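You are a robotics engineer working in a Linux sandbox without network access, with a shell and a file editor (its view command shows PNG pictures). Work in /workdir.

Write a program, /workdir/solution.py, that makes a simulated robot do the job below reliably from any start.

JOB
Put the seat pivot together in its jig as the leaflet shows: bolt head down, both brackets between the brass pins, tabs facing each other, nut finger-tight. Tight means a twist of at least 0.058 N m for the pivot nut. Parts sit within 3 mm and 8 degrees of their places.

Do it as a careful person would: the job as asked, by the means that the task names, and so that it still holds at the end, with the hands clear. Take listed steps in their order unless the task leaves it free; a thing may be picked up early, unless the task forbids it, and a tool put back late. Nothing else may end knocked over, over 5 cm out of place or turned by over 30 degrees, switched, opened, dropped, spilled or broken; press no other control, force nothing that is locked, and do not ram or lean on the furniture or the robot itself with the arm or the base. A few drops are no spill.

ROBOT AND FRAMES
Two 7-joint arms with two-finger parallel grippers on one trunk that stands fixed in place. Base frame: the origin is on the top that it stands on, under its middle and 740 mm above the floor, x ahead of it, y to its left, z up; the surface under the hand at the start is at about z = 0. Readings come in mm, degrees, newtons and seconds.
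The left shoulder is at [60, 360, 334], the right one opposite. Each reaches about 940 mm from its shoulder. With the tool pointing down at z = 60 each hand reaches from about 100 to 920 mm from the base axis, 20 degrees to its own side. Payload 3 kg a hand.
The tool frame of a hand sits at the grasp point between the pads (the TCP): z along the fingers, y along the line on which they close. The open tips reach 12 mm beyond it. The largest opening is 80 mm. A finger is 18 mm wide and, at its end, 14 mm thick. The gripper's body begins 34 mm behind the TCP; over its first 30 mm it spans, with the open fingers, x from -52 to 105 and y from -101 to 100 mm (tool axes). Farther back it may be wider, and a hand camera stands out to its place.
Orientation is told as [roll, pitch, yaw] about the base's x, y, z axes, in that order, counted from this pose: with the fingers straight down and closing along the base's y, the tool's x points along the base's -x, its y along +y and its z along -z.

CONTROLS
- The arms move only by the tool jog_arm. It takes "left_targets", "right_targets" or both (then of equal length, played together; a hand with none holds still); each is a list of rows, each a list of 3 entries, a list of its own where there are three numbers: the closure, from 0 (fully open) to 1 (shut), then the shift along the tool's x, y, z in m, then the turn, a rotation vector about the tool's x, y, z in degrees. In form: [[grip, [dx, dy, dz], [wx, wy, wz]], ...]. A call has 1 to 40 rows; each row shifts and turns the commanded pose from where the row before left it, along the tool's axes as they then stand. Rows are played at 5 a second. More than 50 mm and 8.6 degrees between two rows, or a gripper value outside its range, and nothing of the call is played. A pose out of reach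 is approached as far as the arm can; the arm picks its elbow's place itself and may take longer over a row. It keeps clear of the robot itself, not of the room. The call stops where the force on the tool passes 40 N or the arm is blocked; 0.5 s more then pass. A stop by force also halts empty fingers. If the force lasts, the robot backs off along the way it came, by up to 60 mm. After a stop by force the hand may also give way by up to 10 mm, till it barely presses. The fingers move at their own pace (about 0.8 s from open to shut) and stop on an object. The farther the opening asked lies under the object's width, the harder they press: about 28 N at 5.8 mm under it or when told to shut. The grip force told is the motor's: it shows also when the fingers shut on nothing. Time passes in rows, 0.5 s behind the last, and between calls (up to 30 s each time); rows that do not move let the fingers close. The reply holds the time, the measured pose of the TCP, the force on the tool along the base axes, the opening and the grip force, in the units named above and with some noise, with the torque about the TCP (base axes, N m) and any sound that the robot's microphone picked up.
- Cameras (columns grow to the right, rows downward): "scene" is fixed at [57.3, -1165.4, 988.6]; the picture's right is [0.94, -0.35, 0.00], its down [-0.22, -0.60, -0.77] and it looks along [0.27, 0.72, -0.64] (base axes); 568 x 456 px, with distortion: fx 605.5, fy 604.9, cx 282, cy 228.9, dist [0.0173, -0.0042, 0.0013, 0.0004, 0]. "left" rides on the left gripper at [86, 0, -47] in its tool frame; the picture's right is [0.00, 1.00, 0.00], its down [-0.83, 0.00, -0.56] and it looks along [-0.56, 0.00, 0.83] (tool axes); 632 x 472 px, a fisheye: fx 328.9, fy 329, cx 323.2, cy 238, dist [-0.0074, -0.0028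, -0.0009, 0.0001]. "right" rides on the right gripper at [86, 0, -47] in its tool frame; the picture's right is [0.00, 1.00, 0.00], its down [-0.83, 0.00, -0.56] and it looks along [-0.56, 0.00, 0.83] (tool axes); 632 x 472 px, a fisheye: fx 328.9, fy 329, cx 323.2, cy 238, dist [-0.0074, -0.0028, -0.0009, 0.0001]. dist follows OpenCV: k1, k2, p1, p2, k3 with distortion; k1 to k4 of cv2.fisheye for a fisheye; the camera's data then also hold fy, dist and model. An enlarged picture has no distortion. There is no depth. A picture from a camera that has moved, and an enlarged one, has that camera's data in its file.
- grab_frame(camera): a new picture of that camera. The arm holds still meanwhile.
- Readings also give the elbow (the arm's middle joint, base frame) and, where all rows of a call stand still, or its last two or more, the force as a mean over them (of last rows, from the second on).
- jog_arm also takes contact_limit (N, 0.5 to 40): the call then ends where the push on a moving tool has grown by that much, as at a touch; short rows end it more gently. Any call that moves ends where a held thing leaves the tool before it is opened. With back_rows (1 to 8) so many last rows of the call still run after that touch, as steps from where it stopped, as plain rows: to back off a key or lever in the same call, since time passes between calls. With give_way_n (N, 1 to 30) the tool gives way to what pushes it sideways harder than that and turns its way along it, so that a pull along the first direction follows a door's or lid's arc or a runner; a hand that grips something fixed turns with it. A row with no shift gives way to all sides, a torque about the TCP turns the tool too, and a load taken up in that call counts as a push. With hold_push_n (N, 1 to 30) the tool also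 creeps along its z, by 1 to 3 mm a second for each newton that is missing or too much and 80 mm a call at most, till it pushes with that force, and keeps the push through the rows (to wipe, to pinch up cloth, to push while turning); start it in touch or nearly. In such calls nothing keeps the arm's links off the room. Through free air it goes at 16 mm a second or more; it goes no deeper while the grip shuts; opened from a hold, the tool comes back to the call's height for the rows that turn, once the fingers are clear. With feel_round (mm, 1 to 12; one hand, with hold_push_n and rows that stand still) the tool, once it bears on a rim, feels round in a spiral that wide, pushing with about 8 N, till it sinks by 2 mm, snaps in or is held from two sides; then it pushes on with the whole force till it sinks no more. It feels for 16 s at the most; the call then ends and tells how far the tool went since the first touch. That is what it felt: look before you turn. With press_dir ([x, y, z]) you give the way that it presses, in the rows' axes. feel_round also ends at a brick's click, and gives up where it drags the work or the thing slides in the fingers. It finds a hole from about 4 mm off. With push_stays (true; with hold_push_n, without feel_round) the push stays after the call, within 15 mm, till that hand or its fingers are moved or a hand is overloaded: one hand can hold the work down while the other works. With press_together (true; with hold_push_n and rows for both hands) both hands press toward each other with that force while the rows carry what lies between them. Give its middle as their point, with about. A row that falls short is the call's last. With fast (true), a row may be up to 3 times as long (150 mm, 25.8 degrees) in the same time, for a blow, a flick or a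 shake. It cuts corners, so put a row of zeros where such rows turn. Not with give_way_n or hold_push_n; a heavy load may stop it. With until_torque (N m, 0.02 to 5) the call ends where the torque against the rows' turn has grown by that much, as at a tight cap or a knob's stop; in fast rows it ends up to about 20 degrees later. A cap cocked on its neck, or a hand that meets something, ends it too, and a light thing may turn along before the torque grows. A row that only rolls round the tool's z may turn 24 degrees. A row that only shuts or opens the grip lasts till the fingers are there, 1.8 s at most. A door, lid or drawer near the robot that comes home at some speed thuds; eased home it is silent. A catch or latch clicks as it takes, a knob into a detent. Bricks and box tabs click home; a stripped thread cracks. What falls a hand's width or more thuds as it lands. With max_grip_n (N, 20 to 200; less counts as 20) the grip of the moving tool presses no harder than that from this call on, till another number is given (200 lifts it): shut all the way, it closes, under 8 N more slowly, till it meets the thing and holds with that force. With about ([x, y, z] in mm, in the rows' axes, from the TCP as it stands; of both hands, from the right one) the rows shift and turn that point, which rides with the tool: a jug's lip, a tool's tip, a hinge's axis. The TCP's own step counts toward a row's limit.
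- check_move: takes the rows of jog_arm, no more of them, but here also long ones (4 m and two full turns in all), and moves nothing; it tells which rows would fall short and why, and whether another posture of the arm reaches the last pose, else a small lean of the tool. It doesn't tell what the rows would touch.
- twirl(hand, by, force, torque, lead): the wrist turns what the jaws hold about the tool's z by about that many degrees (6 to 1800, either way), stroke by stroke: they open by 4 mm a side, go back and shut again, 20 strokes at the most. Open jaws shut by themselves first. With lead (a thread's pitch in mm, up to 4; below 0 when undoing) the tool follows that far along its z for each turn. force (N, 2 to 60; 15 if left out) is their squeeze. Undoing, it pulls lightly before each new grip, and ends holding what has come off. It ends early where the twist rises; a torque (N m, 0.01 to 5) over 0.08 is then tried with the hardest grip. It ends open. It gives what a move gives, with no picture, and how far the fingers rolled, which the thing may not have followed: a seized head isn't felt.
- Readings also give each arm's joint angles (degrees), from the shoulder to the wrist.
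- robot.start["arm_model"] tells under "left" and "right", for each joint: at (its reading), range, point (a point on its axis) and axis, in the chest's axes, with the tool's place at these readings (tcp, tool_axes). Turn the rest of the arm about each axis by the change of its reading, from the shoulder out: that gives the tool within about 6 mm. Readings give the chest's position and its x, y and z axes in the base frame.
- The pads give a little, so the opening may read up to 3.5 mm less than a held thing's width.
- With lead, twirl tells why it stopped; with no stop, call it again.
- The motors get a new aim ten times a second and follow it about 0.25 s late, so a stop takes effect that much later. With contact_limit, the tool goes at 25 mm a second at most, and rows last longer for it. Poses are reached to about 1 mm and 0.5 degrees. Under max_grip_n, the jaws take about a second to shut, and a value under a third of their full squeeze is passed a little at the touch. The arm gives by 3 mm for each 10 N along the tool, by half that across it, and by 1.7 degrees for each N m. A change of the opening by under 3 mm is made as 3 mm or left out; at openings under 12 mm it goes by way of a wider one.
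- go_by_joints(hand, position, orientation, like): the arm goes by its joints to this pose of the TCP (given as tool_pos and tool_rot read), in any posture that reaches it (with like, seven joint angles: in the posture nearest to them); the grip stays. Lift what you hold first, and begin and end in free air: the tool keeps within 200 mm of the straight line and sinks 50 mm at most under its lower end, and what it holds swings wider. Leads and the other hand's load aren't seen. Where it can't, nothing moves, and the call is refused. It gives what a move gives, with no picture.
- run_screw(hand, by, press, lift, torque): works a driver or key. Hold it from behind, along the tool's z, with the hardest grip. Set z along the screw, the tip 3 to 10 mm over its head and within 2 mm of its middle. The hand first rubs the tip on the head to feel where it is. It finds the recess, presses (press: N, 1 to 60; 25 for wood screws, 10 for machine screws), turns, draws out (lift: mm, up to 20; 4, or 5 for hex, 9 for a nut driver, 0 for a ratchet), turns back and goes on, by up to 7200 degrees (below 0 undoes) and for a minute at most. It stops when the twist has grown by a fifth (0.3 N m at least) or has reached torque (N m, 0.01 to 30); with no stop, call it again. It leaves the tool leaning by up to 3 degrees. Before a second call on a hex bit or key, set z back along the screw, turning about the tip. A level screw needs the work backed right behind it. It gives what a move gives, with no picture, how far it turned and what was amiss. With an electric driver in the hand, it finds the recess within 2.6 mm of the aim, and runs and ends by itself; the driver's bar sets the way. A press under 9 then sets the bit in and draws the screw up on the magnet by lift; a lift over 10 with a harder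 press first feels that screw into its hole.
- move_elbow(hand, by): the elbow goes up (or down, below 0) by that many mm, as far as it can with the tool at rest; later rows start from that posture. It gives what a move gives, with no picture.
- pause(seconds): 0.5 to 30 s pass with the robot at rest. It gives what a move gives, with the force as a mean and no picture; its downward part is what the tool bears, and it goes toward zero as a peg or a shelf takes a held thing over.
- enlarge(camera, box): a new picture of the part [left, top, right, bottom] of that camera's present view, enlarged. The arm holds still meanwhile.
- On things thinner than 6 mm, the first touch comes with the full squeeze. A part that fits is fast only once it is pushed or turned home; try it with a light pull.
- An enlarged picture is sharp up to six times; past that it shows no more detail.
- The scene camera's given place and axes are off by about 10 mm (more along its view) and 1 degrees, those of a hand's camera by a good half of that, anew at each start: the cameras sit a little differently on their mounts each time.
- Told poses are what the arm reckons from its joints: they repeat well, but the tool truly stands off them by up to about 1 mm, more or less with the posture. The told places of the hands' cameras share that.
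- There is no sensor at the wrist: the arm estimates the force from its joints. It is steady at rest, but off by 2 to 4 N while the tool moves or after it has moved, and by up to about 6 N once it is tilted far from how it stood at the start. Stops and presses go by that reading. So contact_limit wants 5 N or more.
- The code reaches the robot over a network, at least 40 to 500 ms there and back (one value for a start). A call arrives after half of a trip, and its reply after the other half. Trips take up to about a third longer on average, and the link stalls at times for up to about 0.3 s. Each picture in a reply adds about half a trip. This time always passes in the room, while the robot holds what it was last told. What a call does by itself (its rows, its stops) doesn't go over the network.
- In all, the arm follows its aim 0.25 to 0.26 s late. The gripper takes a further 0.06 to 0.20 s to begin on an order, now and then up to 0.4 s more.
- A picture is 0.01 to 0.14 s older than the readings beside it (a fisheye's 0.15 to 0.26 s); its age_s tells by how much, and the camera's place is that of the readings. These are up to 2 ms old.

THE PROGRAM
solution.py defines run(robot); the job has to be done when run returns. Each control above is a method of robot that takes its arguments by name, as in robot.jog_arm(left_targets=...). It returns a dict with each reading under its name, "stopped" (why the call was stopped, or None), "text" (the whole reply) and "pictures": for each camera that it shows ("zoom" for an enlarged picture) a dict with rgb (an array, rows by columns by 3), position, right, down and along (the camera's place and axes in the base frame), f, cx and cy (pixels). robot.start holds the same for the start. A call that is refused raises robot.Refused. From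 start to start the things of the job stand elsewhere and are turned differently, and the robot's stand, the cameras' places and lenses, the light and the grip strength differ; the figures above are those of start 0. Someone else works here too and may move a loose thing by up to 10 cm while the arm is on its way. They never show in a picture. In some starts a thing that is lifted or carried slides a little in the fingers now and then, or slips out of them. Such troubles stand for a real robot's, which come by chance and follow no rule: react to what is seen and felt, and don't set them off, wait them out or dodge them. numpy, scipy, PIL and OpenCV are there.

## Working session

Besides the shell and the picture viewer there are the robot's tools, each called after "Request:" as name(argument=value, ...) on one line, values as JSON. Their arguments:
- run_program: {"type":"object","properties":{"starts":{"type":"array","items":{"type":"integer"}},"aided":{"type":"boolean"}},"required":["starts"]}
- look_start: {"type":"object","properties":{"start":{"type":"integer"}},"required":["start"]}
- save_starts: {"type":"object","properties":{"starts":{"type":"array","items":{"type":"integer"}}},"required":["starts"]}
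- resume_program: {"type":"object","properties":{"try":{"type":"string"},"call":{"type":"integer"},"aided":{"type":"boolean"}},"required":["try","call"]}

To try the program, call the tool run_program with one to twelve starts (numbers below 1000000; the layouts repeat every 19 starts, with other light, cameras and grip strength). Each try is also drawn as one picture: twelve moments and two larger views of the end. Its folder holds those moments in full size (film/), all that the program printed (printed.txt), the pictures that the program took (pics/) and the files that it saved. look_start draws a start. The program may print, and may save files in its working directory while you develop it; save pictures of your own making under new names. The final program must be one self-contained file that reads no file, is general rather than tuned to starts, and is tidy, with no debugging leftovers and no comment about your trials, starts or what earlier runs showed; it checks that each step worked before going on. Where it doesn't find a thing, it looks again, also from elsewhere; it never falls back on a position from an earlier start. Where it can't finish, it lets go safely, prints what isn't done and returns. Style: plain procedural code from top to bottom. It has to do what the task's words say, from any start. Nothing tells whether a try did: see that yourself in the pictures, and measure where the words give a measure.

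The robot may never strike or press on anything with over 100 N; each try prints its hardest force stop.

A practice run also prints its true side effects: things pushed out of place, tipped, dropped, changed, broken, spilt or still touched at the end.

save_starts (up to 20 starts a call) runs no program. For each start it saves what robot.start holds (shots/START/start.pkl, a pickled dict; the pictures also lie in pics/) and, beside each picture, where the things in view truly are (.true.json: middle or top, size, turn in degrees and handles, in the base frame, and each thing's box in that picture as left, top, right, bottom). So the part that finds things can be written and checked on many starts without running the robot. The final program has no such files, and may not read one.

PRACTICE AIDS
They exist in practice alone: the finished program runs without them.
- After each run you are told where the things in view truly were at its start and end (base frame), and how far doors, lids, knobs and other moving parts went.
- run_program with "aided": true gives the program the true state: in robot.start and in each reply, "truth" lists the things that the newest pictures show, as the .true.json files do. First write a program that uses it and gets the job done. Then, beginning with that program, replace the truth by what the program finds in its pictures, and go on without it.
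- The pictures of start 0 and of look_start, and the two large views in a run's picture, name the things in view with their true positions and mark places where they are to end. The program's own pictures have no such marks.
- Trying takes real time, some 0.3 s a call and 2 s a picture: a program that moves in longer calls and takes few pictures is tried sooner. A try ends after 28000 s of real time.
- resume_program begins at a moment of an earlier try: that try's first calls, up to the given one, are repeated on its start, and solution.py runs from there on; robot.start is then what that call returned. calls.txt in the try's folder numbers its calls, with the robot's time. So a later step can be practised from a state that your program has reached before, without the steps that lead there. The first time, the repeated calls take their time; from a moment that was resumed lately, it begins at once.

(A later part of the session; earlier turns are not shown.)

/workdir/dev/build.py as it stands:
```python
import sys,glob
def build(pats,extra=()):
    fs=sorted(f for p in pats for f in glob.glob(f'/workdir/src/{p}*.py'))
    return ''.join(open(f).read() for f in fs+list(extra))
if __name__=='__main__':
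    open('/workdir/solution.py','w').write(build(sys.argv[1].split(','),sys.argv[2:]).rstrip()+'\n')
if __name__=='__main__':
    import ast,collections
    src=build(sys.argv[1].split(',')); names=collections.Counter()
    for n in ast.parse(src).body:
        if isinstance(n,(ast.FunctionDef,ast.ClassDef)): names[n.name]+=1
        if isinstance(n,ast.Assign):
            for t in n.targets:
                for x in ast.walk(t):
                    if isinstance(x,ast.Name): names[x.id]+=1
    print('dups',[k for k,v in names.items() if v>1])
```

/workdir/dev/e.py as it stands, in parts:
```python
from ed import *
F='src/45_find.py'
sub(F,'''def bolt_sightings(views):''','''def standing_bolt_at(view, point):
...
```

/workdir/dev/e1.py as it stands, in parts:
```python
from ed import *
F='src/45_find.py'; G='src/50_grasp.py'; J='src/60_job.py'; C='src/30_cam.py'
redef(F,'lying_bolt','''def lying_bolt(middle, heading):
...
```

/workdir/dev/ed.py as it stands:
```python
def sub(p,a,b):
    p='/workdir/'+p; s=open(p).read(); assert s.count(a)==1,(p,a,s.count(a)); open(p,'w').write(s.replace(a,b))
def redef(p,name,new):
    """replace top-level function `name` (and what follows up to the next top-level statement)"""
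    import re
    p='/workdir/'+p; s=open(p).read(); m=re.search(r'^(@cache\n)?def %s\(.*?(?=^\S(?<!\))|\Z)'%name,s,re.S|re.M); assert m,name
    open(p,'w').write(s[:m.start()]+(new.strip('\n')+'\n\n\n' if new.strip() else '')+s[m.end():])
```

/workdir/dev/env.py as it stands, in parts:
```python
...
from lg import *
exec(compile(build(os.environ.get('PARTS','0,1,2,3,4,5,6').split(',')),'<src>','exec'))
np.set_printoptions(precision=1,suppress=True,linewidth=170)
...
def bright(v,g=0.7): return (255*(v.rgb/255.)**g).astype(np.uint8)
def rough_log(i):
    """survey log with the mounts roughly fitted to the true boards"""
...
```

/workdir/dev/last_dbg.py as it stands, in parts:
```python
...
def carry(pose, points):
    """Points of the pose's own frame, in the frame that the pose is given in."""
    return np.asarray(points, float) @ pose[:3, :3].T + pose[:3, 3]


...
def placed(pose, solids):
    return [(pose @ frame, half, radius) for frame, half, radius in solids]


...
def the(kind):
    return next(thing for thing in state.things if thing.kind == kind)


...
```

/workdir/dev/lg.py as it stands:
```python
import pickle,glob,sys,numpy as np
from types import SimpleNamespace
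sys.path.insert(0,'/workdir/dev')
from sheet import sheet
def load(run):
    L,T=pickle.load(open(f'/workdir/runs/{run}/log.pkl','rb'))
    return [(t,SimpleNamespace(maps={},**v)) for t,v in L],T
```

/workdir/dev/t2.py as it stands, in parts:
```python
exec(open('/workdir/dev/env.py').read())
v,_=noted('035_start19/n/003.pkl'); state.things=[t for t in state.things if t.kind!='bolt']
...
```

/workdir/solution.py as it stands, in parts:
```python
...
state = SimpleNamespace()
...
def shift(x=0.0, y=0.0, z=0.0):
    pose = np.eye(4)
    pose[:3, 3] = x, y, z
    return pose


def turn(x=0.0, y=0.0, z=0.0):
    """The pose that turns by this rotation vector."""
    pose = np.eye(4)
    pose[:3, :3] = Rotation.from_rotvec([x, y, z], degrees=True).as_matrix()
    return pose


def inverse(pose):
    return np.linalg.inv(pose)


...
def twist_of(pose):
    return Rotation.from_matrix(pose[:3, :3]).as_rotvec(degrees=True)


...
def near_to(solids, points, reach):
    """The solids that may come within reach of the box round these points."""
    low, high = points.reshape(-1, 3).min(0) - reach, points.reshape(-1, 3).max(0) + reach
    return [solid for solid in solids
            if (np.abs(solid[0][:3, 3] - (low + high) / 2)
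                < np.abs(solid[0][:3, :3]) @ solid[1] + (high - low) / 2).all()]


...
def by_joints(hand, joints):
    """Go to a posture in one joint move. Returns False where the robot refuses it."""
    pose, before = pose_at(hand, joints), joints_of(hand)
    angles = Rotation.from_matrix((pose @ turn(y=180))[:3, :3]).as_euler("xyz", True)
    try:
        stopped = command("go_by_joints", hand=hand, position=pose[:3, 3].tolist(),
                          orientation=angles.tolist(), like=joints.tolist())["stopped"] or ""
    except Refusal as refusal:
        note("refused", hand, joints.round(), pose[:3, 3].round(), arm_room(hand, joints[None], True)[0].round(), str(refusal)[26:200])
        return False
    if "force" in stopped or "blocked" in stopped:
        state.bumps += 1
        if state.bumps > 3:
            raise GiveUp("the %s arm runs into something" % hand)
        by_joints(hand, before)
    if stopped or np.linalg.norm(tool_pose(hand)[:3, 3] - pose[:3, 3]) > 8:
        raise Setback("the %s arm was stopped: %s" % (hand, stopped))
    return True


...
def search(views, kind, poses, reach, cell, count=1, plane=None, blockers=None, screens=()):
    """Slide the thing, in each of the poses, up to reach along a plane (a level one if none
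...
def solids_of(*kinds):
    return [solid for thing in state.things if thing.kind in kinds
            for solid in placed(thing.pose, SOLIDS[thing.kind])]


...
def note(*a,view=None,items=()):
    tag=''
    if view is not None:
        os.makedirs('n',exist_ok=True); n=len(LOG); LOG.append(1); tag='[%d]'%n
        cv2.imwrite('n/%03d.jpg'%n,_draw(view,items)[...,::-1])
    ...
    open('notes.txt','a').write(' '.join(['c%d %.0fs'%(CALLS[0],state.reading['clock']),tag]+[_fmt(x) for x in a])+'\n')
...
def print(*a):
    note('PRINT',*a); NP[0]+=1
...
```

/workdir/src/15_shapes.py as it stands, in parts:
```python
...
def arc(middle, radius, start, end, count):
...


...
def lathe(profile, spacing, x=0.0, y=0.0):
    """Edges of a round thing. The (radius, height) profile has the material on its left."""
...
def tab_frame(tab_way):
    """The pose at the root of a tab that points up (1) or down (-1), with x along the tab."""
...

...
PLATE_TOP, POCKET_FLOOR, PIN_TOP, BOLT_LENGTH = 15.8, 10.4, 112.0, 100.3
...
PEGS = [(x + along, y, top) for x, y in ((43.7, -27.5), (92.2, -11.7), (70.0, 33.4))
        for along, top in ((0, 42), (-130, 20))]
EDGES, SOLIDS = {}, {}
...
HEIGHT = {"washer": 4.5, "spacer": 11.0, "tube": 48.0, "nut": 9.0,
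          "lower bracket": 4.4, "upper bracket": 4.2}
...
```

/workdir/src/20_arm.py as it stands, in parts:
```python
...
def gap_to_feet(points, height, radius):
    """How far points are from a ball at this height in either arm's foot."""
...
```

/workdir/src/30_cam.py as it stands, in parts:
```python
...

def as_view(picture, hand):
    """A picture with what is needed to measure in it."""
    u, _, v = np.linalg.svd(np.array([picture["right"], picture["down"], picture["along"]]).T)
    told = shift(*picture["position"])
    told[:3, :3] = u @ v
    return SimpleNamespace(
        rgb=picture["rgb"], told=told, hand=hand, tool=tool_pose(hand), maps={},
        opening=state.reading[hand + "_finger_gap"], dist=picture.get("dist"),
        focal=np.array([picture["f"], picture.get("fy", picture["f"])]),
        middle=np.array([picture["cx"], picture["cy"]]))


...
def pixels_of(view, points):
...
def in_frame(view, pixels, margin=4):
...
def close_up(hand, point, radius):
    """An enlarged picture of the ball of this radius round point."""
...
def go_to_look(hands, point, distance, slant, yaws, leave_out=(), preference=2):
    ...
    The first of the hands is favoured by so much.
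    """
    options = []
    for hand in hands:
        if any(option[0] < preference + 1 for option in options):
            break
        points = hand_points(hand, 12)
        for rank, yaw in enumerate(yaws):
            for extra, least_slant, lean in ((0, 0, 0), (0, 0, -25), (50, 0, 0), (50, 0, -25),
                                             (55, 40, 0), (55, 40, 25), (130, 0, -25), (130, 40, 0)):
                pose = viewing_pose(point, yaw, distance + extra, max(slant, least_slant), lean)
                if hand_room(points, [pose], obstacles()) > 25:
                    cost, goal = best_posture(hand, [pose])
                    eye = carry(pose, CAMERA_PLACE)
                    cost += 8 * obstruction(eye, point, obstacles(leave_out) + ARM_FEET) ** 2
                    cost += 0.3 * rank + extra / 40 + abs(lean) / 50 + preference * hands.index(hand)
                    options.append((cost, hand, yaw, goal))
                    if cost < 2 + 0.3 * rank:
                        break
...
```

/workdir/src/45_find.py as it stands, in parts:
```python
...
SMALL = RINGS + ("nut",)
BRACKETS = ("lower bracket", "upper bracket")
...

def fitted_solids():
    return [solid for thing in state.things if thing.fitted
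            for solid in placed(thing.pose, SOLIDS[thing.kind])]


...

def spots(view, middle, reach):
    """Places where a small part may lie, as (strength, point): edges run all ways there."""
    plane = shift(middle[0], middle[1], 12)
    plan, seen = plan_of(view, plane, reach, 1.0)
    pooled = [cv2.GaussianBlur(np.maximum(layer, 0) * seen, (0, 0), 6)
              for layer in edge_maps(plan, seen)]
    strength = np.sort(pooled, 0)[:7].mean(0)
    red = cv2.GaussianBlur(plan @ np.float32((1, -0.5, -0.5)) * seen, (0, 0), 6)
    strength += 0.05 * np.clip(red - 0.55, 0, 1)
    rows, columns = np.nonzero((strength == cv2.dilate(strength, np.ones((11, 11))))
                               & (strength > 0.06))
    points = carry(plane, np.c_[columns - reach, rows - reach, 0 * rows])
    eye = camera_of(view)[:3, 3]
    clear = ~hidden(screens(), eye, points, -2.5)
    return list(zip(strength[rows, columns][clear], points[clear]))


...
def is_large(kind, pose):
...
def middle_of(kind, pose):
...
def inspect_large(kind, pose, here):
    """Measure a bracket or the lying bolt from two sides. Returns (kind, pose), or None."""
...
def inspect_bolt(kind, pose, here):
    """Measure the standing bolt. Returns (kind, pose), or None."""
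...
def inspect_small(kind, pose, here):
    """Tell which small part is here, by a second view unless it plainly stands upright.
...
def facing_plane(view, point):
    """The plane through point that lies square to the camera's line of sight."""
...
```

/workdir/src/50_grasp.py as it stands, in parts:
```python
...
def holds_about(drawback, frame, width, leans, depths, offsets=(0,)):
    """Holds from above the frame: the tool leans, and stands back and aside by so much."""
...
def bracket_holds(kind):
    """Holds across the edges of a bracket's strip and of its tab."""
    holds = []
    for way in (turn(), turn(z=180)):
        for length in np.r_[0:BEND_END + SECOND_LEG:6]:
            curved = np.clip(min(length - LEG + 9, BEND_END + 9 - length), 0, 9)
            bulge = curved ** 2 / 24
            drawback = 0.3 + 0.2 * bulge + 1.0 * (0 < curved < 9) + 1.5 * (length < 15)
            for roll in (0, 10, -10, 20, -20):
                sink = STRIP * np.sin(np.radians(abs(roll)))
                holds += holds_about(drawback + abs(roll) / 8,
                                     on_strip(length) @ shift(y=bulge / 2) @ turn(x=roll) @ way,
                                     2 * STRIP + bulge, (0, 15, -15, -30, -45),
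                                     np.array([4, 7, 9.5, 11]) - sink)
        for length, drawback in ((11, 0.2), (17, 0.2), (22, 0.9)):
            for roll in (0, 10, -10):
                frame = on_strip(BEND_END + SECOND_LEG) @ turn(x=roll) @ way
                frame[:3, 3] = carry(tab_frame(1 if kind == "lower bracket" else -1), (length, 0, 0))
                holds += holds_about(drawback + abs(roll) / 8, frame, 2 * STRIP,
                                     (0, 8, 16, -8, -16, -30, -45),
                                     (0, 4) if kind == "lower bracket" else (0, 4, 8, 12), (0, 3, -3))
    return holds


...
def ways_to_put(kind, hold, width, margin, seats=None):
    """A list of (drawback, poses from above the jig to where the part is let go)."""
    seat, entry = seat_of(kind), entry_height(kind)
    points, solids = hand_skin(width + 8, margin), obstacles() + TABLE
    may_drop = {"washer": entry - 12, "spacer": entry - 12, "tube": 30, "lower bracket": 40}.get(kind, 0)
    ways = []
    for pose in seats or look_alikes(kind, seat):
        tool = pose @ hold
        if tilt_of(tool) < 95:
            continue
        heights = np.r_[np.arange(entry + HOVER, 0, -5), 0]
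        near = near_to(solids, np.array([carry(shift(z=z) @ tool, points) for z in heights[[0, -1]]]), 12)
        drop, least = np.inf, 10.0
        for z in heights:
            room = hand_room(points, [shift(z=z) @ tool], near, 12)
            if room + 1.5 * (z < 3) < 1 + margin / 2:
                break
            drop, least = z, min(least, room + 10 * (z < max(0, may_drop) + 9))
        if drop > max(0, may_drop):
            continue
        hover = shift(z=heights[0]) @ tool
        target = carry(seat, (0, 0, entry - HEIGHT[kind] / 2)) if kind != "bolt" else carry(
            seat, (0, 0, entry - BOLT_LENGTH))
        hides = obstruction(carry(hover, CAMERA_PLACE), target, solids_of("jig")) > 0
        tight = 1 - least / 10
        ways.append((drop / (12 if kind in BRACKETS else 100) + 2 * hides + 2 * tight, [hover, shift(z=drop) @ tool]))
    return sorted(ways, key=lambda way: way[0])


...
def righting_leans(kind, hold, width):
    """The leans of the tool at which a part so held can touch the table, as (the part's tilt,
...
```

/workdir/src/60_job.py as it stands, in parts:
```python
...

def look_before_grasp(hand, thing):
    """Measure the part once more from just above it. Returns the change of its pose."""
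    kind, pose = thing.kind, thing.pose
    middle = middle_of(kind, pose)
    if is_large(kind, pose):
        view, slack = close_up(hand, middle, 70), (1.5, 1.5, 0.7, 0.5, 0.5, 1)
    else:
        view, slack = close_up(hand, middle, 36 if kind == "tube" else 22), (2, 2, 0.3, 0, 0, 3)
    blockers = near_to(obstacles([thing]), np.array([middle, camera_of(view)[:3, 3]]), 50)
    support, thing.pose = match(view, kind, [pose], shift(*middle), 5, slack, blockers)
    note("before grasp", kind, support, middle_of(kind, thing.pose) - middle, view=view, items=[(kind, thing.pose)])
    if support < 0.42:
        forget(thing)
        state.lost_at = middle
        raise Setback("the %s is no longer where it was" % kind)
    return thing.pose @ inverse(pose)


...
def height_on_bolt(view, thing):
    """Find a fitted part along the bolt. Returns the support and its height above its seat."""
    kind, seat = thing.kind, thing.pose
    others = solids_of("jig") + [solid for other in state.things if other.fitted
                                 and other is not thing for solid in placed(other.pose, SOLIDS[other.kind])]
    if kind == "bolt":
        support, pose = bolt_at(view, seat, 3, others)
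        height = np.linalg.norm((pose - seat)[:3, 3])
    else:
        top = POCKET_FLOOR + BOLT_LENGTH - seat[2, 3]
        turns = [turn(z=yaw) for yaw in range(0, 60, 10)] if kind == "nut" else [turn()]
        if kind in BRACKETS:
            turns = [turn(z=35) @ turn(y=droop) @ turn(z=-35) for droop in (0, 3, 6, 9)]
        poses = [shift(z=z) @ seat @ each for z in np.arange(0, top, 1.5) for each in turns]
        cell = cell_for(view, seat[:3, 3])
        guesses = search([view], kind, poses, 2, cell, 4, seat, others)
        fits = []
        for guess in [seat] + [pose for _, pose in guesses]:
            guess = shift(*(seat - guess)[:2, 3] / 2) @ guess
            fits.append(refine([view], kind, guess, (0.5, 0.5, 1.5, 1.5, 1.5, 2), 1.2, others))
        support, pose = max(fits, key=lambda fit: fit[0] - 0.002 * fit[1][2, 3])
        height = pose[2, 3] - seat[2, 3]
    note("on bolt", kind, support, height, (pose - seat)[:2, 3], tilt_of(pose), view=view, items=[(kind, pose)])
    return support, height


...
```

Request:
run_program(starts=[68,59], aided=true)

```text
start 68: the program ran to its end; ended at 1011 s after 484 calls; force stops 0; side effects: none; picture: runs/043_start68/film.png
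truly, at the start (base frame, mm): pivot bolt middle [406.0, 191.0, 58.0], turned -89.0 degrees; lower hinge bracket middle [429.0, -387.0, 36.0], turned -71.0 degrees; leather pivot washer middle [360.0, 190.0, 18.0], turned -89.0 degrees; pivot spacer middle [393.0, 293.0, 6.0], turned 129.0 degrees; pivot tube middle [188.0, 164.0, 24.0], turned 40.0 degrees; pivot spacer middle [334.0, -147.0, 16.0], turned 147.0 degrees; leather pivot washer middle [361.0, 135.0, 18.0], turned -89.0 degrees; upper hinge bracket middle [489.0, -514.0, 26.0], turned -103.0 degrees; pivot nut middle [273.0, -58.0, 5.0], turned -156.0 degrees; leaflet middle [626.0, -77.0, 133.0], turned -100.0 degrees; hardware board middle [387.0, 115.0, 15.0], turned -89.0 degrees
truly, at the end (base frame, mm): pivot bolt middle [370.0, -130.0, 61.0], turned -153.0 degrees; lower hinge bracket middle [408.0, -162.0, 32.0], turned -89.0 degrees; leather pivot washer middle [370.0, -130.0, 97.0], turned -30.0 degrees; pivot spacer middle [370.0, -130.0, 30.0], turned -173.0 degrees; pivot tube middle [370.0, -130.0, 60.0], turned 114.0 degrees; pivot spacer middle [370.0, -130.0, 89.0], turned -96.0 degrees; leather pivot washer middle [370.0, -130.0, 23.0], turned -27.0 degrees; upper hinge bracket middle [407.0, -164.0, 88.0], turned -91.0 degrees; pivot nut middle [370.0, -130.0, 108.0], turned 140.0 degrees
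The seat pivot is assembled and its nut is tight.

start 59: the program ran to its end; ended at 870 s after 491 calls; force stops 0; side effects: none; picture: runs/043_start59/film.png
truly, at the start (base frame, mm): pivot bolt middle [240.0, 185.0, 58.0], turned -63.0 degrees; lower hinge bracket middle [307.0, -368.0, 36.0], turned -103.0 degrees; leather pivot washer middle [199.0, 164.0, 18.0], turned -63.0 degrees; pivot spacer middle [310.0, 97.0, 14.0], turned 8.0 degrees; pivot tube middle [432.0, -191.0, 11.0], turned -87.0 degrees; pivot spacer middle [392.0, 38.0, 6.0], turned 79.0 degrees; leather pivot washer middle [224.0, 115.0, 18.0], turned -63.0 degrees; upper hinge bracket middle [285.0, -521.0, 10.0], turned 118.0 degrees; pivot nut middle [409.0, -27.0, 5.0], turned -131.0 degrees; leaflet middle [586.0, -179.0, 133.0], turned -89.0 degrees; hardware board middle [256.0, 109.0, 15.0], turned -63.0 degrees
truly, at the end (base frame, mm): pivot bolt middle [320.0, -130.0, 61.0], turned 28.0 degrees; lower hinge bracket middle [358.0, -162.0, 32.0], turned -89.0 degrees; leather pivot washer middle [320.0, -130.0, 23.0], turned -159.0 degrees; pivot spacer middle [320.0, -130.0, 30.0], turned -47.0 degrees; pivot tube middle [320.0, -130.0, 60.0], turned -134.0 degrees; pivot spacer middle [320.0, -130.0, 89.0], turned 90.0 degrees; leather pivot washer middle [320.0, -130.0, 97.0], turned -137.0 degrees; upper hinge bracket middle [357.0, -163.0, 88.0], turned -91.0 degrees; pivot nut middle [320.0, -130.0, 108.0], turned -159.0 degrees
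The seat pivot is assembled and its nut is tight.
```

```bash
cd /workdir && cat > dev/final.py <<'E'
import sys,re,ast
sys.path.insert(0,'/workdir/dev')
from build import build
s=build('0,1,2,3,4,5,6'.split(','))
s=''.join(l for l in s.splitlines(True) if not l.lstrip().startswith('note('))
s=s.replace("except Refusal as refusal:\n        return False","except Refusal:\n        return False")
s=re.sub(r'\n{4,}','\n\n\n',s).rstrip()+'\n'
open('/workdir/solution.py','w').write(s)
t=ast.parse(s)
loads={n.id for n in ast.walk(t) if isinstance(n,ast.Name) and isinstance(n.ctx,ast.Load)}
for n in t.body:
    if isinstance(n,ast.FunctionDef):
        if n.name not in loads and n.name!='run': print('unused function',n.name)
        L={x.id for x in ast.walk(n) if isinstance(x,ast.Name) and isinstance(x.ctx,ast.Load)}
        S={x.id for x in ast.walk(n) if isinstance(x,ast.Name) and isinstance(x.ctx,ast.Store)}|{a.arg for a in n.args.args}
        if S-L-{'_'}: print(n.name,'unused',S-L-{'_'})
    if isinstance(n,ast.Assign):
        for x in ast.walk(n):
            if isinstance(x,ast.Name) and isinstance(x.ctx,ast.Store) and x.id not in loads: print('unused constant',x.id)
print(len(s.splitlines()),'lines;',sum(len(l)>100 for l in s.splitlines()),'over 100; max',max(map(len,s.splitlines())), 'note' in re.findall(r'\bnote\b(?=\()',s))
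E
python3 dev/final.py; cat src/40_survey.py
```

```text
2518 lines; 24 over 100; max 118 False
# ---------------------------------------------------------------- the work place

STATIONS = [("left", 230), ("left", -20), ("right", -250), ("right", -540)]
ON_TABLE = (10, 10, 0, 0, 0, 5)
SOLIDS["unknown"] = [block((380, -500, 0), (790, 200, 270))]


def add_thing(kind, pose):
    state.things.append(SimpleNamespace(kind=kind, pose=pose, fitted=False))
    return state.things[-1]


def forget(thing):
    state.things = [other for other in state.things if other is not thing]


def the(kind):
    return next(thing for thing in state.things if thing.kind == kind)


def solids_of(*kinds):
    return [solid for thing in state.things if thing.kind in kinds
            for solid in placed(thing.pose, SOLIDS[thing.kind])]


def go_to_station(hand, x, y):
    travel(hand, pointing_down((x, y, 440), 0, -28) @ shift(*-CAMERA_PLACE))
    play(hand, still(hand))


def find_fixture(views, kind, ahead, yaws, level, cell):
    """The best fit of a large thing on the table, searched round a point ahead of each view."""
    found = []
    for view in views:
        middle = shift(*camera_of(view)[:2, 3] + (ahead, 0))
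        poses = [middle @ turn(z=yaw) for yaw in yaws]
        for score, pose in search([view], kind, poses, 220, cell, 3, middle @ shift(z=level),
                                  screens=solids_of("leaflet", "jig", "board")):
            support, pose = refine([view], kind, pose, ON_TABLE, 5)
            found.append((support + score, pose))
    return max(found, key=lambda pair: pair[0])


def note_fixtures(wide, closer):
    """Find the leaflet, the jig and the two boards in pictures from above."""
    state.things = []
    pose = find_fixture(wide[1:3], "leaflet", 270, range(-120, -60, 2), 0, 4)[1]
    fits = [refine(wide[1:], "leaflet", pose @ shift(x), ON_TABLE, 8, rounds=7, wobble=3)
            for x in range(-180, 181, 20)]
    add_thing("leaflet", max(fits, key=lambda fit: fit[0])[1])
    add_thing("jig", find_fixture(wide, "jig", 0, range(0, 360, 3), 14, 3)[1])
    for kind in ("board", "rest"):
        pose = find_fixture(wide, kind, 0, range(0, 360, 3), 7, 4)[1]
        fits = [refine(closer, kind, pose @ turn(z=yaw), ON_TABLE, 4, wobble=1) for yaw in (0, 180)]
        note(kind, [round(fit[0], 3) for fit in fits])
        add_thing(kind, max(fits, key=lambda fit: fit[0])[1])
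    add_thing("bolt", the("board").pose @ shift(*CUP, 8 + BOLT_LENGTH))


def survey():
    """Take wide and closer pictures of the table from above."""
    for hand in HANDS:
        raised = shift(z=max(0, 430 - tool_pose(hand)[2, 3])) @ tool_pose(hand)
        glide(hand, raised, shift(x=min(0, 480 - raised[0, 3])) @ raised)
    add_thing("unknown", np.eye(4))
    wide, closer = [], []
    for hand, y in STATIONS:
        go_to_station(hand, 330, y)
        wide.append(enlarge(hand, [105, 21, 535, 451]))
        closer += [close_up(hand, np.array([x, y, 0.0]), 170) for x in (210, 480)]
    return wide, closer


def calibrate(hand):
    """Find how the camera truly sits on the hand, from views of the jig from all round."""
    jig = the("jig")
    marks = np.array([(x, y, PLATE_TOP) for x in (-24, 82) for y in (-24, 66)])
    middle = carry(jig.pose, (25, 15, 25))
    views, sightings = [], []
    for yaw, distance, slant in ((-90, 230, 30), (-30, 330, 12), (30, 210, 35), (90, 230, 30),
                                 (145, 300, 15)):
        try:
            go_to_look([hand], middle, distance, slant, [yaw, yaw - 25, yaw + 25], [jig])
        except Setback as setback:
            print("Leaving out a view of the jig:", setback)
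            continue
        view = close_up(hand, middle, 105)
        poses = [jig.pose @ turn(z=yaw) for yaw in range(-4, 5)]
        pose = search([view], "jig", poses, 30, 1.0, plane=shift(*middle[:2], PLATE_TOP))[0][1]
        support, pose = refine([view], "jig", pose, (8, 8, 8, 1, 1, 2), 3, rounds=16)
        if support > 0.4:
            views.append(view)
            sightings.append(inverse(camera_of(view)) @ pose)
    if len(views) < 3:
        raise Setback("the jig could not be made out with the %s camera" % hand)

    def misses(x):
        pose = jig.pose @ shift(*x[6:8]) @ turn(z=x[8])
        gaps = [carry(view.told @ nudged(np.eye(4), x) @ sighting, marks) - carry(pose, marks)
                for view, sighting in zip(views, sightings)]
        return np.r_[np.ravel(gaps), x[:3] / 6, x[3:6] / 0.7]

    x = least_squares(misses, np.zeros(9), loss="soft_l1").x
    state.mount[hand] = nudged(np.eye(4), x)
    jig.pose = refine(views, "jig", jig.pose @ shift(*x[6:8]) @ turn(z=x[8]), ON_TABLE, 1.0,
                      mount_play=0.5)[1]
```

```bash
cd /workdir/dev && cat > t.py <<'E'
from env import *
import glob
tiles=[]
for i in range(19):
    L,T=rough_log(i); lf=the('leaflet'); best=None
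    fr,half,_=max(placed(lf.pose,SOLIDS['leaflet']),key=lambda s:np.sort(s[1])[1:].prod())
    ax=np.argsort(half); c=[carry(fr,np.eye(3)[ax[1]]*half[ax[1]]*a+np.eye(3)[ax[2]]*half[ax[2]]*b) for a,b in((-1,-1),(1,-1),(1,1),(-1,1))]
    c=np.array(c)
    for t,v in L:
        if t!='wide': continue
        px=pixels_of(v,c); 
        sc=in_frame(v,px).sum()*1e6+cv2.contourArea(px.astype(np.float32))
        if best is None or sc>best[0]: best=(sc,v,px)
    _,v,px=best
    tiles.append(cv2.warpPerspective(bright(v),cv2.getPerspectiveTransform(px.astype(np.float32),np.float32([(0,0),(150,0),(150,200),(0,200)])),(150,200)))
tiles.append(0*tiles[0])
cv2.imwrite('/workdir/v/a.png',np.vstack([np.hstack(tiles[k:k+10]) for k in (0,10)])[...,::-1])
E
python3 t.py; grep -n -A6 '"leaflet"' ../src/15_shapes.py | head -30
```

```text
185:EDGES["leaflet"] = moved_edges(SHEET, rim([(-210, 200), (-210, 0), (210, 0), (210, 200)], 0, 6))
186:SOLIDS["leaflet"] = [block((-211, 0, -60), (211, 298, 0), pose=SHEET),
187-                     block((-211, -97, 0), (211, 0, 6)),
188-                     block((-211, -50, 0), (211, 100, 86)), block((-211, 0, 0), (211, 100, 173))]
189-
190-
```

View /workdir/v/a.png

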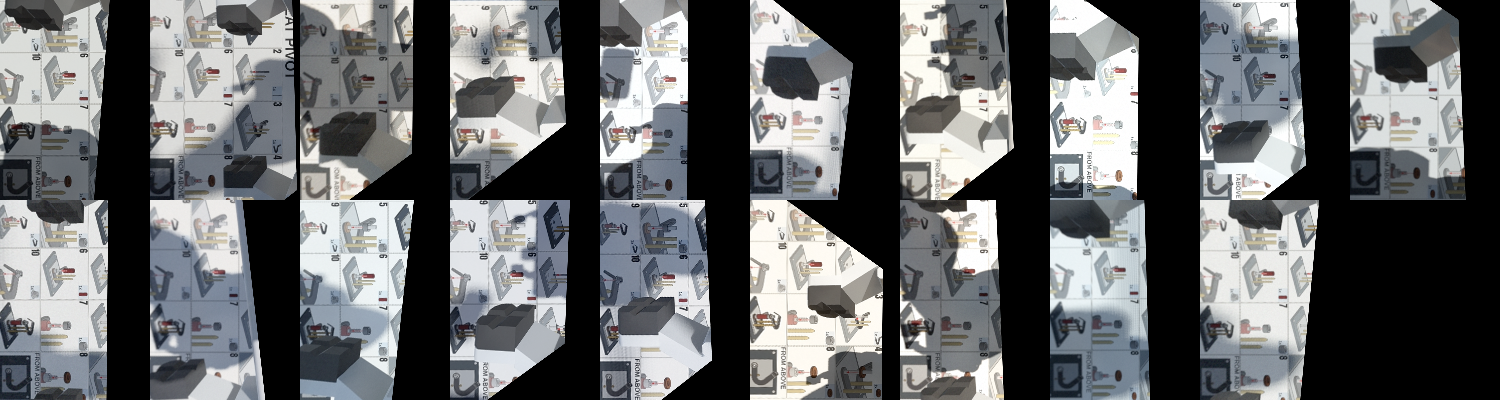

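```bash
cd /workdir && awk 'length>100 && $0 !~ /^ *note\(/ {print FILENAME":"FNR": "$0}' src/*.py | sed 's/^src\///' | cut -c1-150
```

```text
15_shapes.py:181:                           + [lathe([(6, 12), (6, top), (0, top)], 3, x, y) for x, y, top in PEGS[::2]])
20_arm.py:214:     cost += 2 * np.clip(1 - limits / 20, 0, 2) ** 2 + np.clip(1 - room / (50, 60), 0, 2) ** 2 @ (2, 4)
20_arm.py:254:         via = path[-1] + (aim - path[-1]) * min(1, random.uniform(15, 90) / np.abs(aim - path[-1]).max())
30_cam.py:87:                                              (55, 40, 0), (55, 40, 25), (130, 0, -25), (130, 40, 0)):
30_cam.py:93:                     cost += 0.3 * rank + extra / 40 + abs(lean) / 50 + preference * hands.index(hand)
45_find.py:34:         yaws = {0: (0,), 180: (0,), 90: range(0, 360 if leaning else 180, 10)}.get(tilt, range(0, 360, 15))
45_find.py:217:     rows, columns = np.nonzero((strength == cv2.dilate(strength, np.ones((11, 11)))) & (strength > 0.35))
45_find.py:401:     look = inspect_large if is_large(kind, pose) else inspect_small if kind in SMALL else inspect_bolt
50_grasp.py:35:                 frame[:3, 3] = carry(tab_frame(1 if kind == "lower bracket" else -1), (length, 0, 0))
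50_grasp.py:38:                                      (0, 4) if kind == "lower bracket" else (0, 4, 8, 12), (0, 3, -3))
50_grasp.py:52:                 holds += holds_about(abs(along - 42) / 25 + abs(lean - 82) / 20 + 3 * (not may_stand),
50_grasp.py:57:         holds = holds_about(0, np.eye(4), 14.5, (0, 22, -45, -60, -75, -90), (6, 8.5, 10.5, 12.5), (0, 4, -4))
50_grasp.py:139:         to_feet = min(gap_to_feet(carry(tool, outline), 54, 91).min(), gap_to_feet(tool[:3, 3], 15, 126))
50_grasp.py:157:     may_drop = {"washer": entry - 12, "spacer": entry - 12, "tube": 30, "lower bracket": 40}.get(kind, 0)
50_grasp.py:164:         near = near_to(solids, np.array([carry(shift(z=z) @ tool, points) for z in heights[[0, -1]]]), 12)
50_grasp.py:178:         ways.append((drop / (12 if kind in BRACKETS else 100) + 2 * hides + 2 * tight, [hover, shift(z=drop) @ tool]))
50_grasp.py:229:             takes = [(cost + righting_leans(thing.kind, inverse(thing.pose) @ poses[1], width)[0][0] / 6,
50_grasp.py:243:                 best = SimpleNamespace(cost=cost, hand=hand, poses=poses, width=width, opening=opening)
60_job.py:55:         middle, radius = middle_of(kind, pose), {"tube": 36}.get(kind, 70 if kind in BRACKETS else 22)
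60_job.py:62:         pose = search(views[1:], kind, poses, 1.5, 0.25, plane=facing_plane(views[1], head), blockers=[])[0][1]
60_job.py:116:     return min((seat @ turn(z=yaw) @ turn(x=flip) for yaw in range(0, 360, period) for flip in flips),
60_job.py:169:     goal = carry(the("jig").pose, [(x, y, z) for x, y in arc((0, 0), 6, 0, 315, 8) for z in heights])
60_job.py:292:                                  and other is not thing for solid in placed(other.pose, SOLIDS[other.kind])]
60_job.py:315:     """Look whether the part just let go sits on its seat, also from elsewhere if it seems not to."""
```

```bash
cd /workdir/dev && sed -n 179,181p ../src/15_shapes.py && cat > p.py <<'E'
from ed import *
sub('src/15_shapes.py','+ [lathe([(6, 12), (6, top), (0, top)], 3, x, y) for x, y, top in PEGS[::2]])','+ [lathe([(6, 12), (6, top), (0, top)], 3, x, y)\n                             for x, y, top in PEGS[::2]])')
sub('src/20_arm.py','''    cost += 2 * np.clip(1 - limits / 20, 0, 2) ** 2 + np.clip(1 - room / (50, 60), 0, 2) ** 2 @ (2, 4)
''','''    cost += 2 * np.clip(1 - limits / 20, 0, 2) ** 2
    cost += np.clip(1 - room / (50, 60), 0, 2) ** 2 @ (2, 4)
''')
sub('src/20_arm.py','''        via = path[-1] + (aim - path[-1]) * min(1, random.uniform(15, 90) / np.abs(aim - path[-1]).max())
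''','''        stride = aim - path[-1]
        via = path[-1] + stride * min(1, random.uniform(15, 90) / np.abs(stride).max())
''')
sub('src/30_cam.py','''            for extra, least_slant, lean in ((0, 0, 0), (0, 0, -25), (50, 0, 0), (50, 0, -25),
                                             (55, 40, 0), (55, 40, 25), (130, 0, -25), (130, 40, 0)):
''','''            for extra, least_slant, lean in VIEW_VARIANTS:
''')
sub('src/30_cam.py','''def as_view(''','''# Where the wanted view is out of reach: (more distance, least slant, the tool's lean).
VIEW_VARIANTS = ((0, 0, 0), (0, 0, -25), (50, 0, 0), (50, 0, -25),
                 (55, 40, 0), (55, 40, 25), (130, 0, -25), (130, 40, 0))


def as_view(''')
sub('src/30_cam.py','''                    cost += 0.3 * rank + extra / 40 + abs(lean) / 50 + preference * hands.index(hand)
''','''                    cost += 0.3 * rank + extra / 40 + abs(lean) / 50
                    cost += preference * hands.index(hand)
''')
sub('src/45_find.py','''        yaws = {0: (0,), 180: (0,), 90: range(0, 360 if leaning else 180, 10)}.get(tilt, range(0, 360, 15))
''','''        yaws = range(0, 360, 15) if tilt % 180 else (0,)
        if tilt == 90:
            yaws = range(0, 360 if leaning else 180, 10)
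''')
sub('src/45_find.py','''    rows, columns = np.nonzero((strength == cv2.dilate(strength, np.ones((11, 11)))) & (strength > 0.35))
''','''    rows, columns = peaks(strength, 0.35)
''')
sub('src/45_find.py','''    rows, columns = np.nonzero((strength == cv2.dilate(strength, np.ones((11, 11))))
                               & (strength > 0.06))
''','''    rows, columns = peaks(strength, 0.06)
''')
sub('src/45_find.py','''def spots(''','''def peaks(strength, least):
    return np.nonzero((strength == cv2.dilate(strength, np.ones((11, 11)))) & (strength > least))


def spots(''')
sub('src/45_find.py','''    look = inspect_large if is_large(kind, pose) else inspect_small if kind in SMALL else inspect_bolt
    found = look(kind, pose, here)
''','''    if is_large(kind, pose):
        found = inspect_large(kind, pose, here)
    elif kind in SMALL:
        found = inspect_small(kind, pose, here)
    else:
        found = inspect_bolt(kind, pose, here)
''')
sub('src/50_grasp.py','''    holds = []
    for way in (turn(), turn(z=180)):''','''    holds, tab_up = [], kind == "lower bracket"
    for way in (turn(), turn(z=180)):''')
sub('src/50_grasp.py','tab_frame(1 if kind == "lower bracket" else -1)','tab_frame(1 if tab_up else -1)')
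sub('src/50_grasp.py','(0, 4) if kind == "lower bracket" else (0, 4, 8, 12)','(0, 4) if tab_up else (0, 4, 8, 12)')
sub('src/50_grasp.py','''                holds += holds_about(abs(along - 42) / 25 + abs(lean - 82) / 20 + 3 * (not may_stand),
                                     frame, 8.0, (0,), (6, 8, 9.5, 11))
''','''                drawback = abs(along - 42) / 25 + abs(lean - 82) / 20 + 3 * (not may_stand)
                holds += holds_about(drawback, frame, 8.0, (0,), (6, 8, 9.5, 11))
''')
sub('src/50_grasp.py','(0, 22, -45, -60, -75, -90), (6, 8.5','(0, 22, -45, -60, -75, -90),\n                            (6, 8.5')
sub('src/50_grasp.py','.min(), gap_to_feet(tool','.min(),\n                      gap_to_feet(tool')
sub('src/50_grasp.py','''    may_drop = {"washer": entry - 12, "spacer": entry - 12, "tube": 30, "lower bracket": 40}.get(kind, 0)
''','''    drops = {"washer": entry - 12, "spacer": entry - 12, "tube": 30, "lower bracket": 40}
    may_drop = max(0, drops.get(kind, 0))
''')
sub('src/50_grasp.py','(z < max(0, may_drop) + 9)','(z < may_drop + 9)')
sub('src/50_grasp.py','drop > max(0, may_drop)','drop > may_drop')
sub('src/50_grasp.py','''        near = near_to(solids, np.array([carry(shift(z=z) @ tool, points) for z in heights[[0, -1]]]), 12)
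''','''        ends = np.array([carry(shift(z=z) @ tool, points) for z in heights[[0, -1]]])
        near = near_to(solids, ends, 12)
''')
sub('src/50_grasp.py','''        target = carry(seat, (0, 0, entry - HEIGHT[kind] / 2)) if kind != "bolt" else carry(
            seat, (0, 0, entry - BOLT_LENGTH))
''','''        target = carry(seat, (0, 0, entry - (BOLT_LENGTH if kind == "bolt" else HEIGHT[kind] / 2)))
''')
sub('src/50_grasp.py','''        tight = 1 - least / 10
        ways.append((drop / (12 if kind in BRACKETS else 100) + 2 * hides + 2 * tight, [hover, shift(z=drop) @ tool]))
''','''        drawback = drop / (12 if kind in BRACKETS else 100) + 2 * hides + 2 - least / 5
        ways.append((drawback, [hover, shift(z=drop) @ tool]))
''')
sub('src/50_grasp.py','''            takes = [(cost + righting_leans(thing.kind, inverse(thing.pose) @ poses[1], width)[0][0] / 6,
                      poses) for cost, poses in takes]
''','''            tilts = [righting_leans(thing.kind, inverse(thing.pose) @ poses[1], width)[0][0]
                     for _, poses in takes]
            takes = [(cost + tilt / 6, poses) for (cost, poses), tilt in zip(takes, tilts)]
''')
sub('src/50_grasp.py','hand=hand, poses=poses, width=width, opening=opening)','hand=hand, poses=poses, width=width,\n                                       opening=opening)')
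sub('src/60_job.py','''        middle, radius = middle_of(kind, pose), {"tube": 36}.get(kind, 70 if kind in BRACKETS else 22)
''','''        middle, radius = middle_of(kind, pose), size_in_view(kind, pose)
''')
sub('src/60_job.py','''    if is_large(kind, pose):
        view, slack = close_up(hand, middle, 70), (1.5, 1.5, 0.7, 0.5, 0.5, 1)
    else:
        view, slack = close_up(hand, middle, 36 if kind == "tube" else 22), (2, 2, 0.3, 0, 0, 3)
''','''    view = close_up(hand, middle, size_in_view(kind, pose))
    slack = (1.5, 1.5, 0.7, 0.5, 0.5, 1) if is_large(kind, pose) else (2, 2, 0.3, 0, 0, 3)
''')
sub('src/60_job.py','''def look_before_grasp(''','''def size_in_view(kind, pose):
    """The radius that a close picture of the part has to cover."""
    return 70 if is_large(kind, pose) else 36 if kind == "tube" else 22


def look_before_grasp(''')
sub('src/60_job.py','''        pose = search(views[1:], kind, poses, 1.5, 0.25, plane=facing_plane(views[1], head), blockers=[])[0][1]
''','''        pose = search(views[1:], kind, poses, 1.5, 0.25, 1, facing_plane(views[1], head), [])[0][1]
''')
sub('src/60_job.py','''    return min((seat @ turn(z=yaw) @ turn(x=flip) for yaw in range(0, 360, period) for flip in flips),
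               key=lambda each: np.linalg.norm(twist_of(inverse(each) @ pose)))
''','''    alike = [seat @ turn(z=yaw) @ turn(x=flip) for yaw in range(0, 360, period) for flip in flips]
    return min(alike, key=lambda each: np.linalg.norm(twist_of(inverse(each) @ pose)))
''')
sub('src/60_job.py','''    goal = carry(the("jig").pose, [(x, y, z) for x, y in arc((0, 0), 6, 0, 315, 8) for z in heights])
''','''    ring = arc((0, 0), 6, 0, 315, 8)
    goal = carry(the("jig").pose, [(x, y, z) for x, y in ring for z in heights])
''')
sub('src/60_job.py','''    others = solids_of("jig") + [solid for other in state.things if other.fitted
                                 and other is not thing for solid in placed(other.pose, SOLIDS[other.kind])]
''','''    others = solids_of("jig") + fitted_solids(leave_out=thing)
''')
sub('src/45_find.py','''def fitted_solids():
    return [solid for thing in state.things if thing.fitted
''','''def fitted_solids(leave_out=None):
    return [solid for thing in state.things if thing.fitted and thing is not leave_out
''')
sub('src/60_job.py','Look whether the part just let go sits on its seat, also from elsewhere if it seems not to.','Look whether the part just let go sits on its seat, from elsewhere too if need be.')
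E
python3 p.py; cd ..; python3 dev/final.py; grep -n "#" solution.py | grep -v "^[0-9]*:# ---" | cut -c1-130
```

```text
EDGES["rest"] = np.vstack([slab(rectangle(-122.5, -47.5, 122.5, 47.5), 0, 8, 6),
                           moved_edges(shift(-103, -27.5, 22), EDGES["strip"][::3])]
                          + [lathe([(6, 12), (6, top), (0, top)], 3, x, y) for x, y, top in PEGS[::2]])
2543 lines; 0 over 100; max 100 False
20:# What the program knows: the robot, its last readings and the things it has seen.
151:#
152:# Each kind of thing has SOLIDS, to keep clear of, and EDGES, to be found in pictures.
153:# A row of edges holds a point, the tangent there, the normals of the two faces that
154:# meet there, and 1 if it shows only as the outline of a round face.
239:# The brackets: a strip that runs from the pivot hole along x, bends round to the left and
240:# ends in a tab. The origin is in the middle of the hole.
278:# The jig's origin is on the table under the pocket, with x towards the pins.
305:# The bolt's origin is in the middle of its tip, and its head lies towards -z.
789:# Where the wanted view is out of reach: (more distance, least slant, the tool's lean).
1703:#
1704:# A hold is (drawback, pose of the tool in the part's frame, width between the fingers).
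1921:    # Close to an arm's foot, a finger may have to sweep the part to the middle as they shut.
2235:        # A ring that binds must be pushed on: drawing it back would lift the bolt.
```

```bash
cd /workdir; python3 dev/final.py; cp solution.py dev/final_v1.py
```

```text
2543 lines; 0 over 100; max 100 False
```

Request:
run_program(starts=[72,77])

```text
start 72: the program ran to its end; ended at 890 s after 464 calls; force stops 0; side effects: none; picture: runs/044_start72/film.png
truly, at the start (base frame, mm): pivot bolt middle [280.0, 138.0, 58.0], turned -122.0 degrees; lower hinge bracket middle [372.0, -399.0, 36.0], turned -76.0 degrees; leather pivot washer middle [242.0, 163.0, 18.0], turned -122.0 degrees; pivot spacer middle [181.0, -322.0, 6.0], turned -70.0 degrees; pivot tube middle [251.0, 239.0, 24.0], turned 134.0 degrees; pivot spacer middle [234.0, -112.0, 6.0], turned 153.0 degrees; leather pivot washer middle [212.0, 116.0, 18.0], turned -122.0 degrees; upper hinge bracket middle [386.0, -583.0, 5.0], turned -121.0 degrees; pivot nut middle [214.0, 26.0, 13.0], turned -122.0 degrees; leaflet middle [524.0, -85.0, 133.0], turned -89.0 degrees
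truly, at the end (base frame, mm): pivot bolt middle [320.0, -180.0, 61.0], turned 148.0 degrees; lower hinge bracket middle [358.0, -212.0, 32.0], turned -89.0 degrees; leather pivot washer middle [320.0, -180.0, 23.0], turned -158.0 degrees; pivot spacer middle [320.0, -179.0, 89.0], turned 91.0 degrees; pivot tube middle [320.0, -180.0, 60.0], turned -152.0 degrees; pivot spacer middle [320.0, -180.0, 30.0], turned -148.0 degrees; leather pivot washer middle [321.0, -180.0, 97.0], turned -168.0 degrees; upper hinge bracket middle [358.0, -213.0, 88.0], turned -90.0 degrees; pivot nut middle [320.0, -180.0, 108.0], turned 143.0 degrees
The seat pivot is assembled and its nut is tight.

start 77: the program ran to its end; ended at 968 s after 471 calls; force stops 0; side effects: none; picture: runs/044_start77/film.png
truly, at the start (base frame, mm): pivot bolt middle [345.0, 169.0, 58.0], turned -116.0 degrees; lower hinge bracket middle [246.0, -337.0, 36.0], turned -107.0 degrees; leather pivot washer middle [303.0, 189.0, 18.0], turned -116.0 degrees; pivot spacer middle [241.0, 311.0, 6.0], turned 7.0 degrees; pivot tube middle [144.0, -134.0, 24.0], turned -67.0 degrees; pivot spacer middle [186.0, -79.0, 6.0], turned -89.0 degrees; leather pivot washer middle [280.0, 140.0, 18.0], turned -116.0 degrees; upper hinge bracket middle [189.0, -561.0, 4.0], turned 49.0 degrees; pivot nut middle [187.0, -136.0, 5.0], turned 7.0 degrees; leaflet middle [487.0, -266.0, 133.0], turned -92.0 degrees; bracket rest middle [216.0, -400.0, 21.0], turned -107.0 degrees
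truly, at the end (base frame, mm): pivot bolt middle [270.0, -130.0, 61.0], turned 147.0 degrees; lower hinge bracket middle [307.0, -163.0, 32.0], turned -91.0 degrees; leather pivot washer middle [270.0, -130.0, 97.0], turned -162.0 degrees; pivot spacer middle [270.0, -130.0, 30.0], turned 38.0 degrees; pivot tube middle [270.0, -130.0, 60.0], turned -132.0 degrees; pivot spacer middle [270.0, -130.0, 89.0], turned -31.0 degrees; leather pivot washer middle [270.0, -130.0, 23.0], turned -25.0 degrees; upper hinge bracket middle [307.0, -164.0, 88.0], turned -92.0 degrees; pivot nut middle [270.0, -130.0, 108.0], turned 20.0 degrees
The seat pivot is assembled and its nut is tight.
```

```bash
cd /workdir; for r in runs/042_start6[0-9] runs/043_*; do echo -n "${r:9} "; for n in "upper hinge" "lower hinge" "pivot bolt" "pivot nut"; do grep "$n" $r/truth.txt | tail -1 | sed 's/.*\] yaw//' | tr '\n' '|'; done; echo; done; ls runs/044_start77/film | tail -4; python3 -c "
from PIL import Image
im=Image.open('runs/044_start77/film.png'); print(im.size)"
```

```text
start60  -91 tilt 0| -89 tilt 0| -150 tilt 1| -60 tilt 0|
start61  -91 tilt 0| -89 tilt 0| -151 tilt 1| -45 tilt 0|
start62  -91 tilt 0| -89 tilt 0| 30 tilt 1| 180 tilt 0|
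start63  -91 tilt 0| -89 tilt 0| 150 tilt 1| -98 tilt 0|
start64  -92 tilt 0| -89 tilt 0| -150 tilt 1| 60 tilt 0|
start65  -91 tilt 0| -89 tilt 0| -151 tilt 1| -61 tilt 0|
start66  -92 tilt 0| -89 tilt 0| -150 tilt 1| -61 tilt 0|
start67  -91 tilt 0| -88 tilt 0| -151 tilt 1| -61 tilt 0|
start68  -93 tilt 1| -90 tilt 0| -150 tilt 0| 137 tilt 0|
start69  -91 tilt 0| -89 tilt 0| 29 tilt 1| 78 tilt 0|
start59  -92 tilt 0| -89 tilt 0| 27 tilt 1| -121 tilt 0|
start68  -92 tilt 0| -89 tilt 0| -153 tilt 1| 144 tilt 0|
08_523s.png
09_648s.png
10_879s.png
11_968s.png
(1280, 1000)
```

```bash
cd /workdir && cmp solution.py dev/final_v1.py && echo same && wc -l solution.py && ls runs | tail -5
```

```text
same
2543 solution.py
042_start71
043_start59
043_start68
044_start72
044_start77
```

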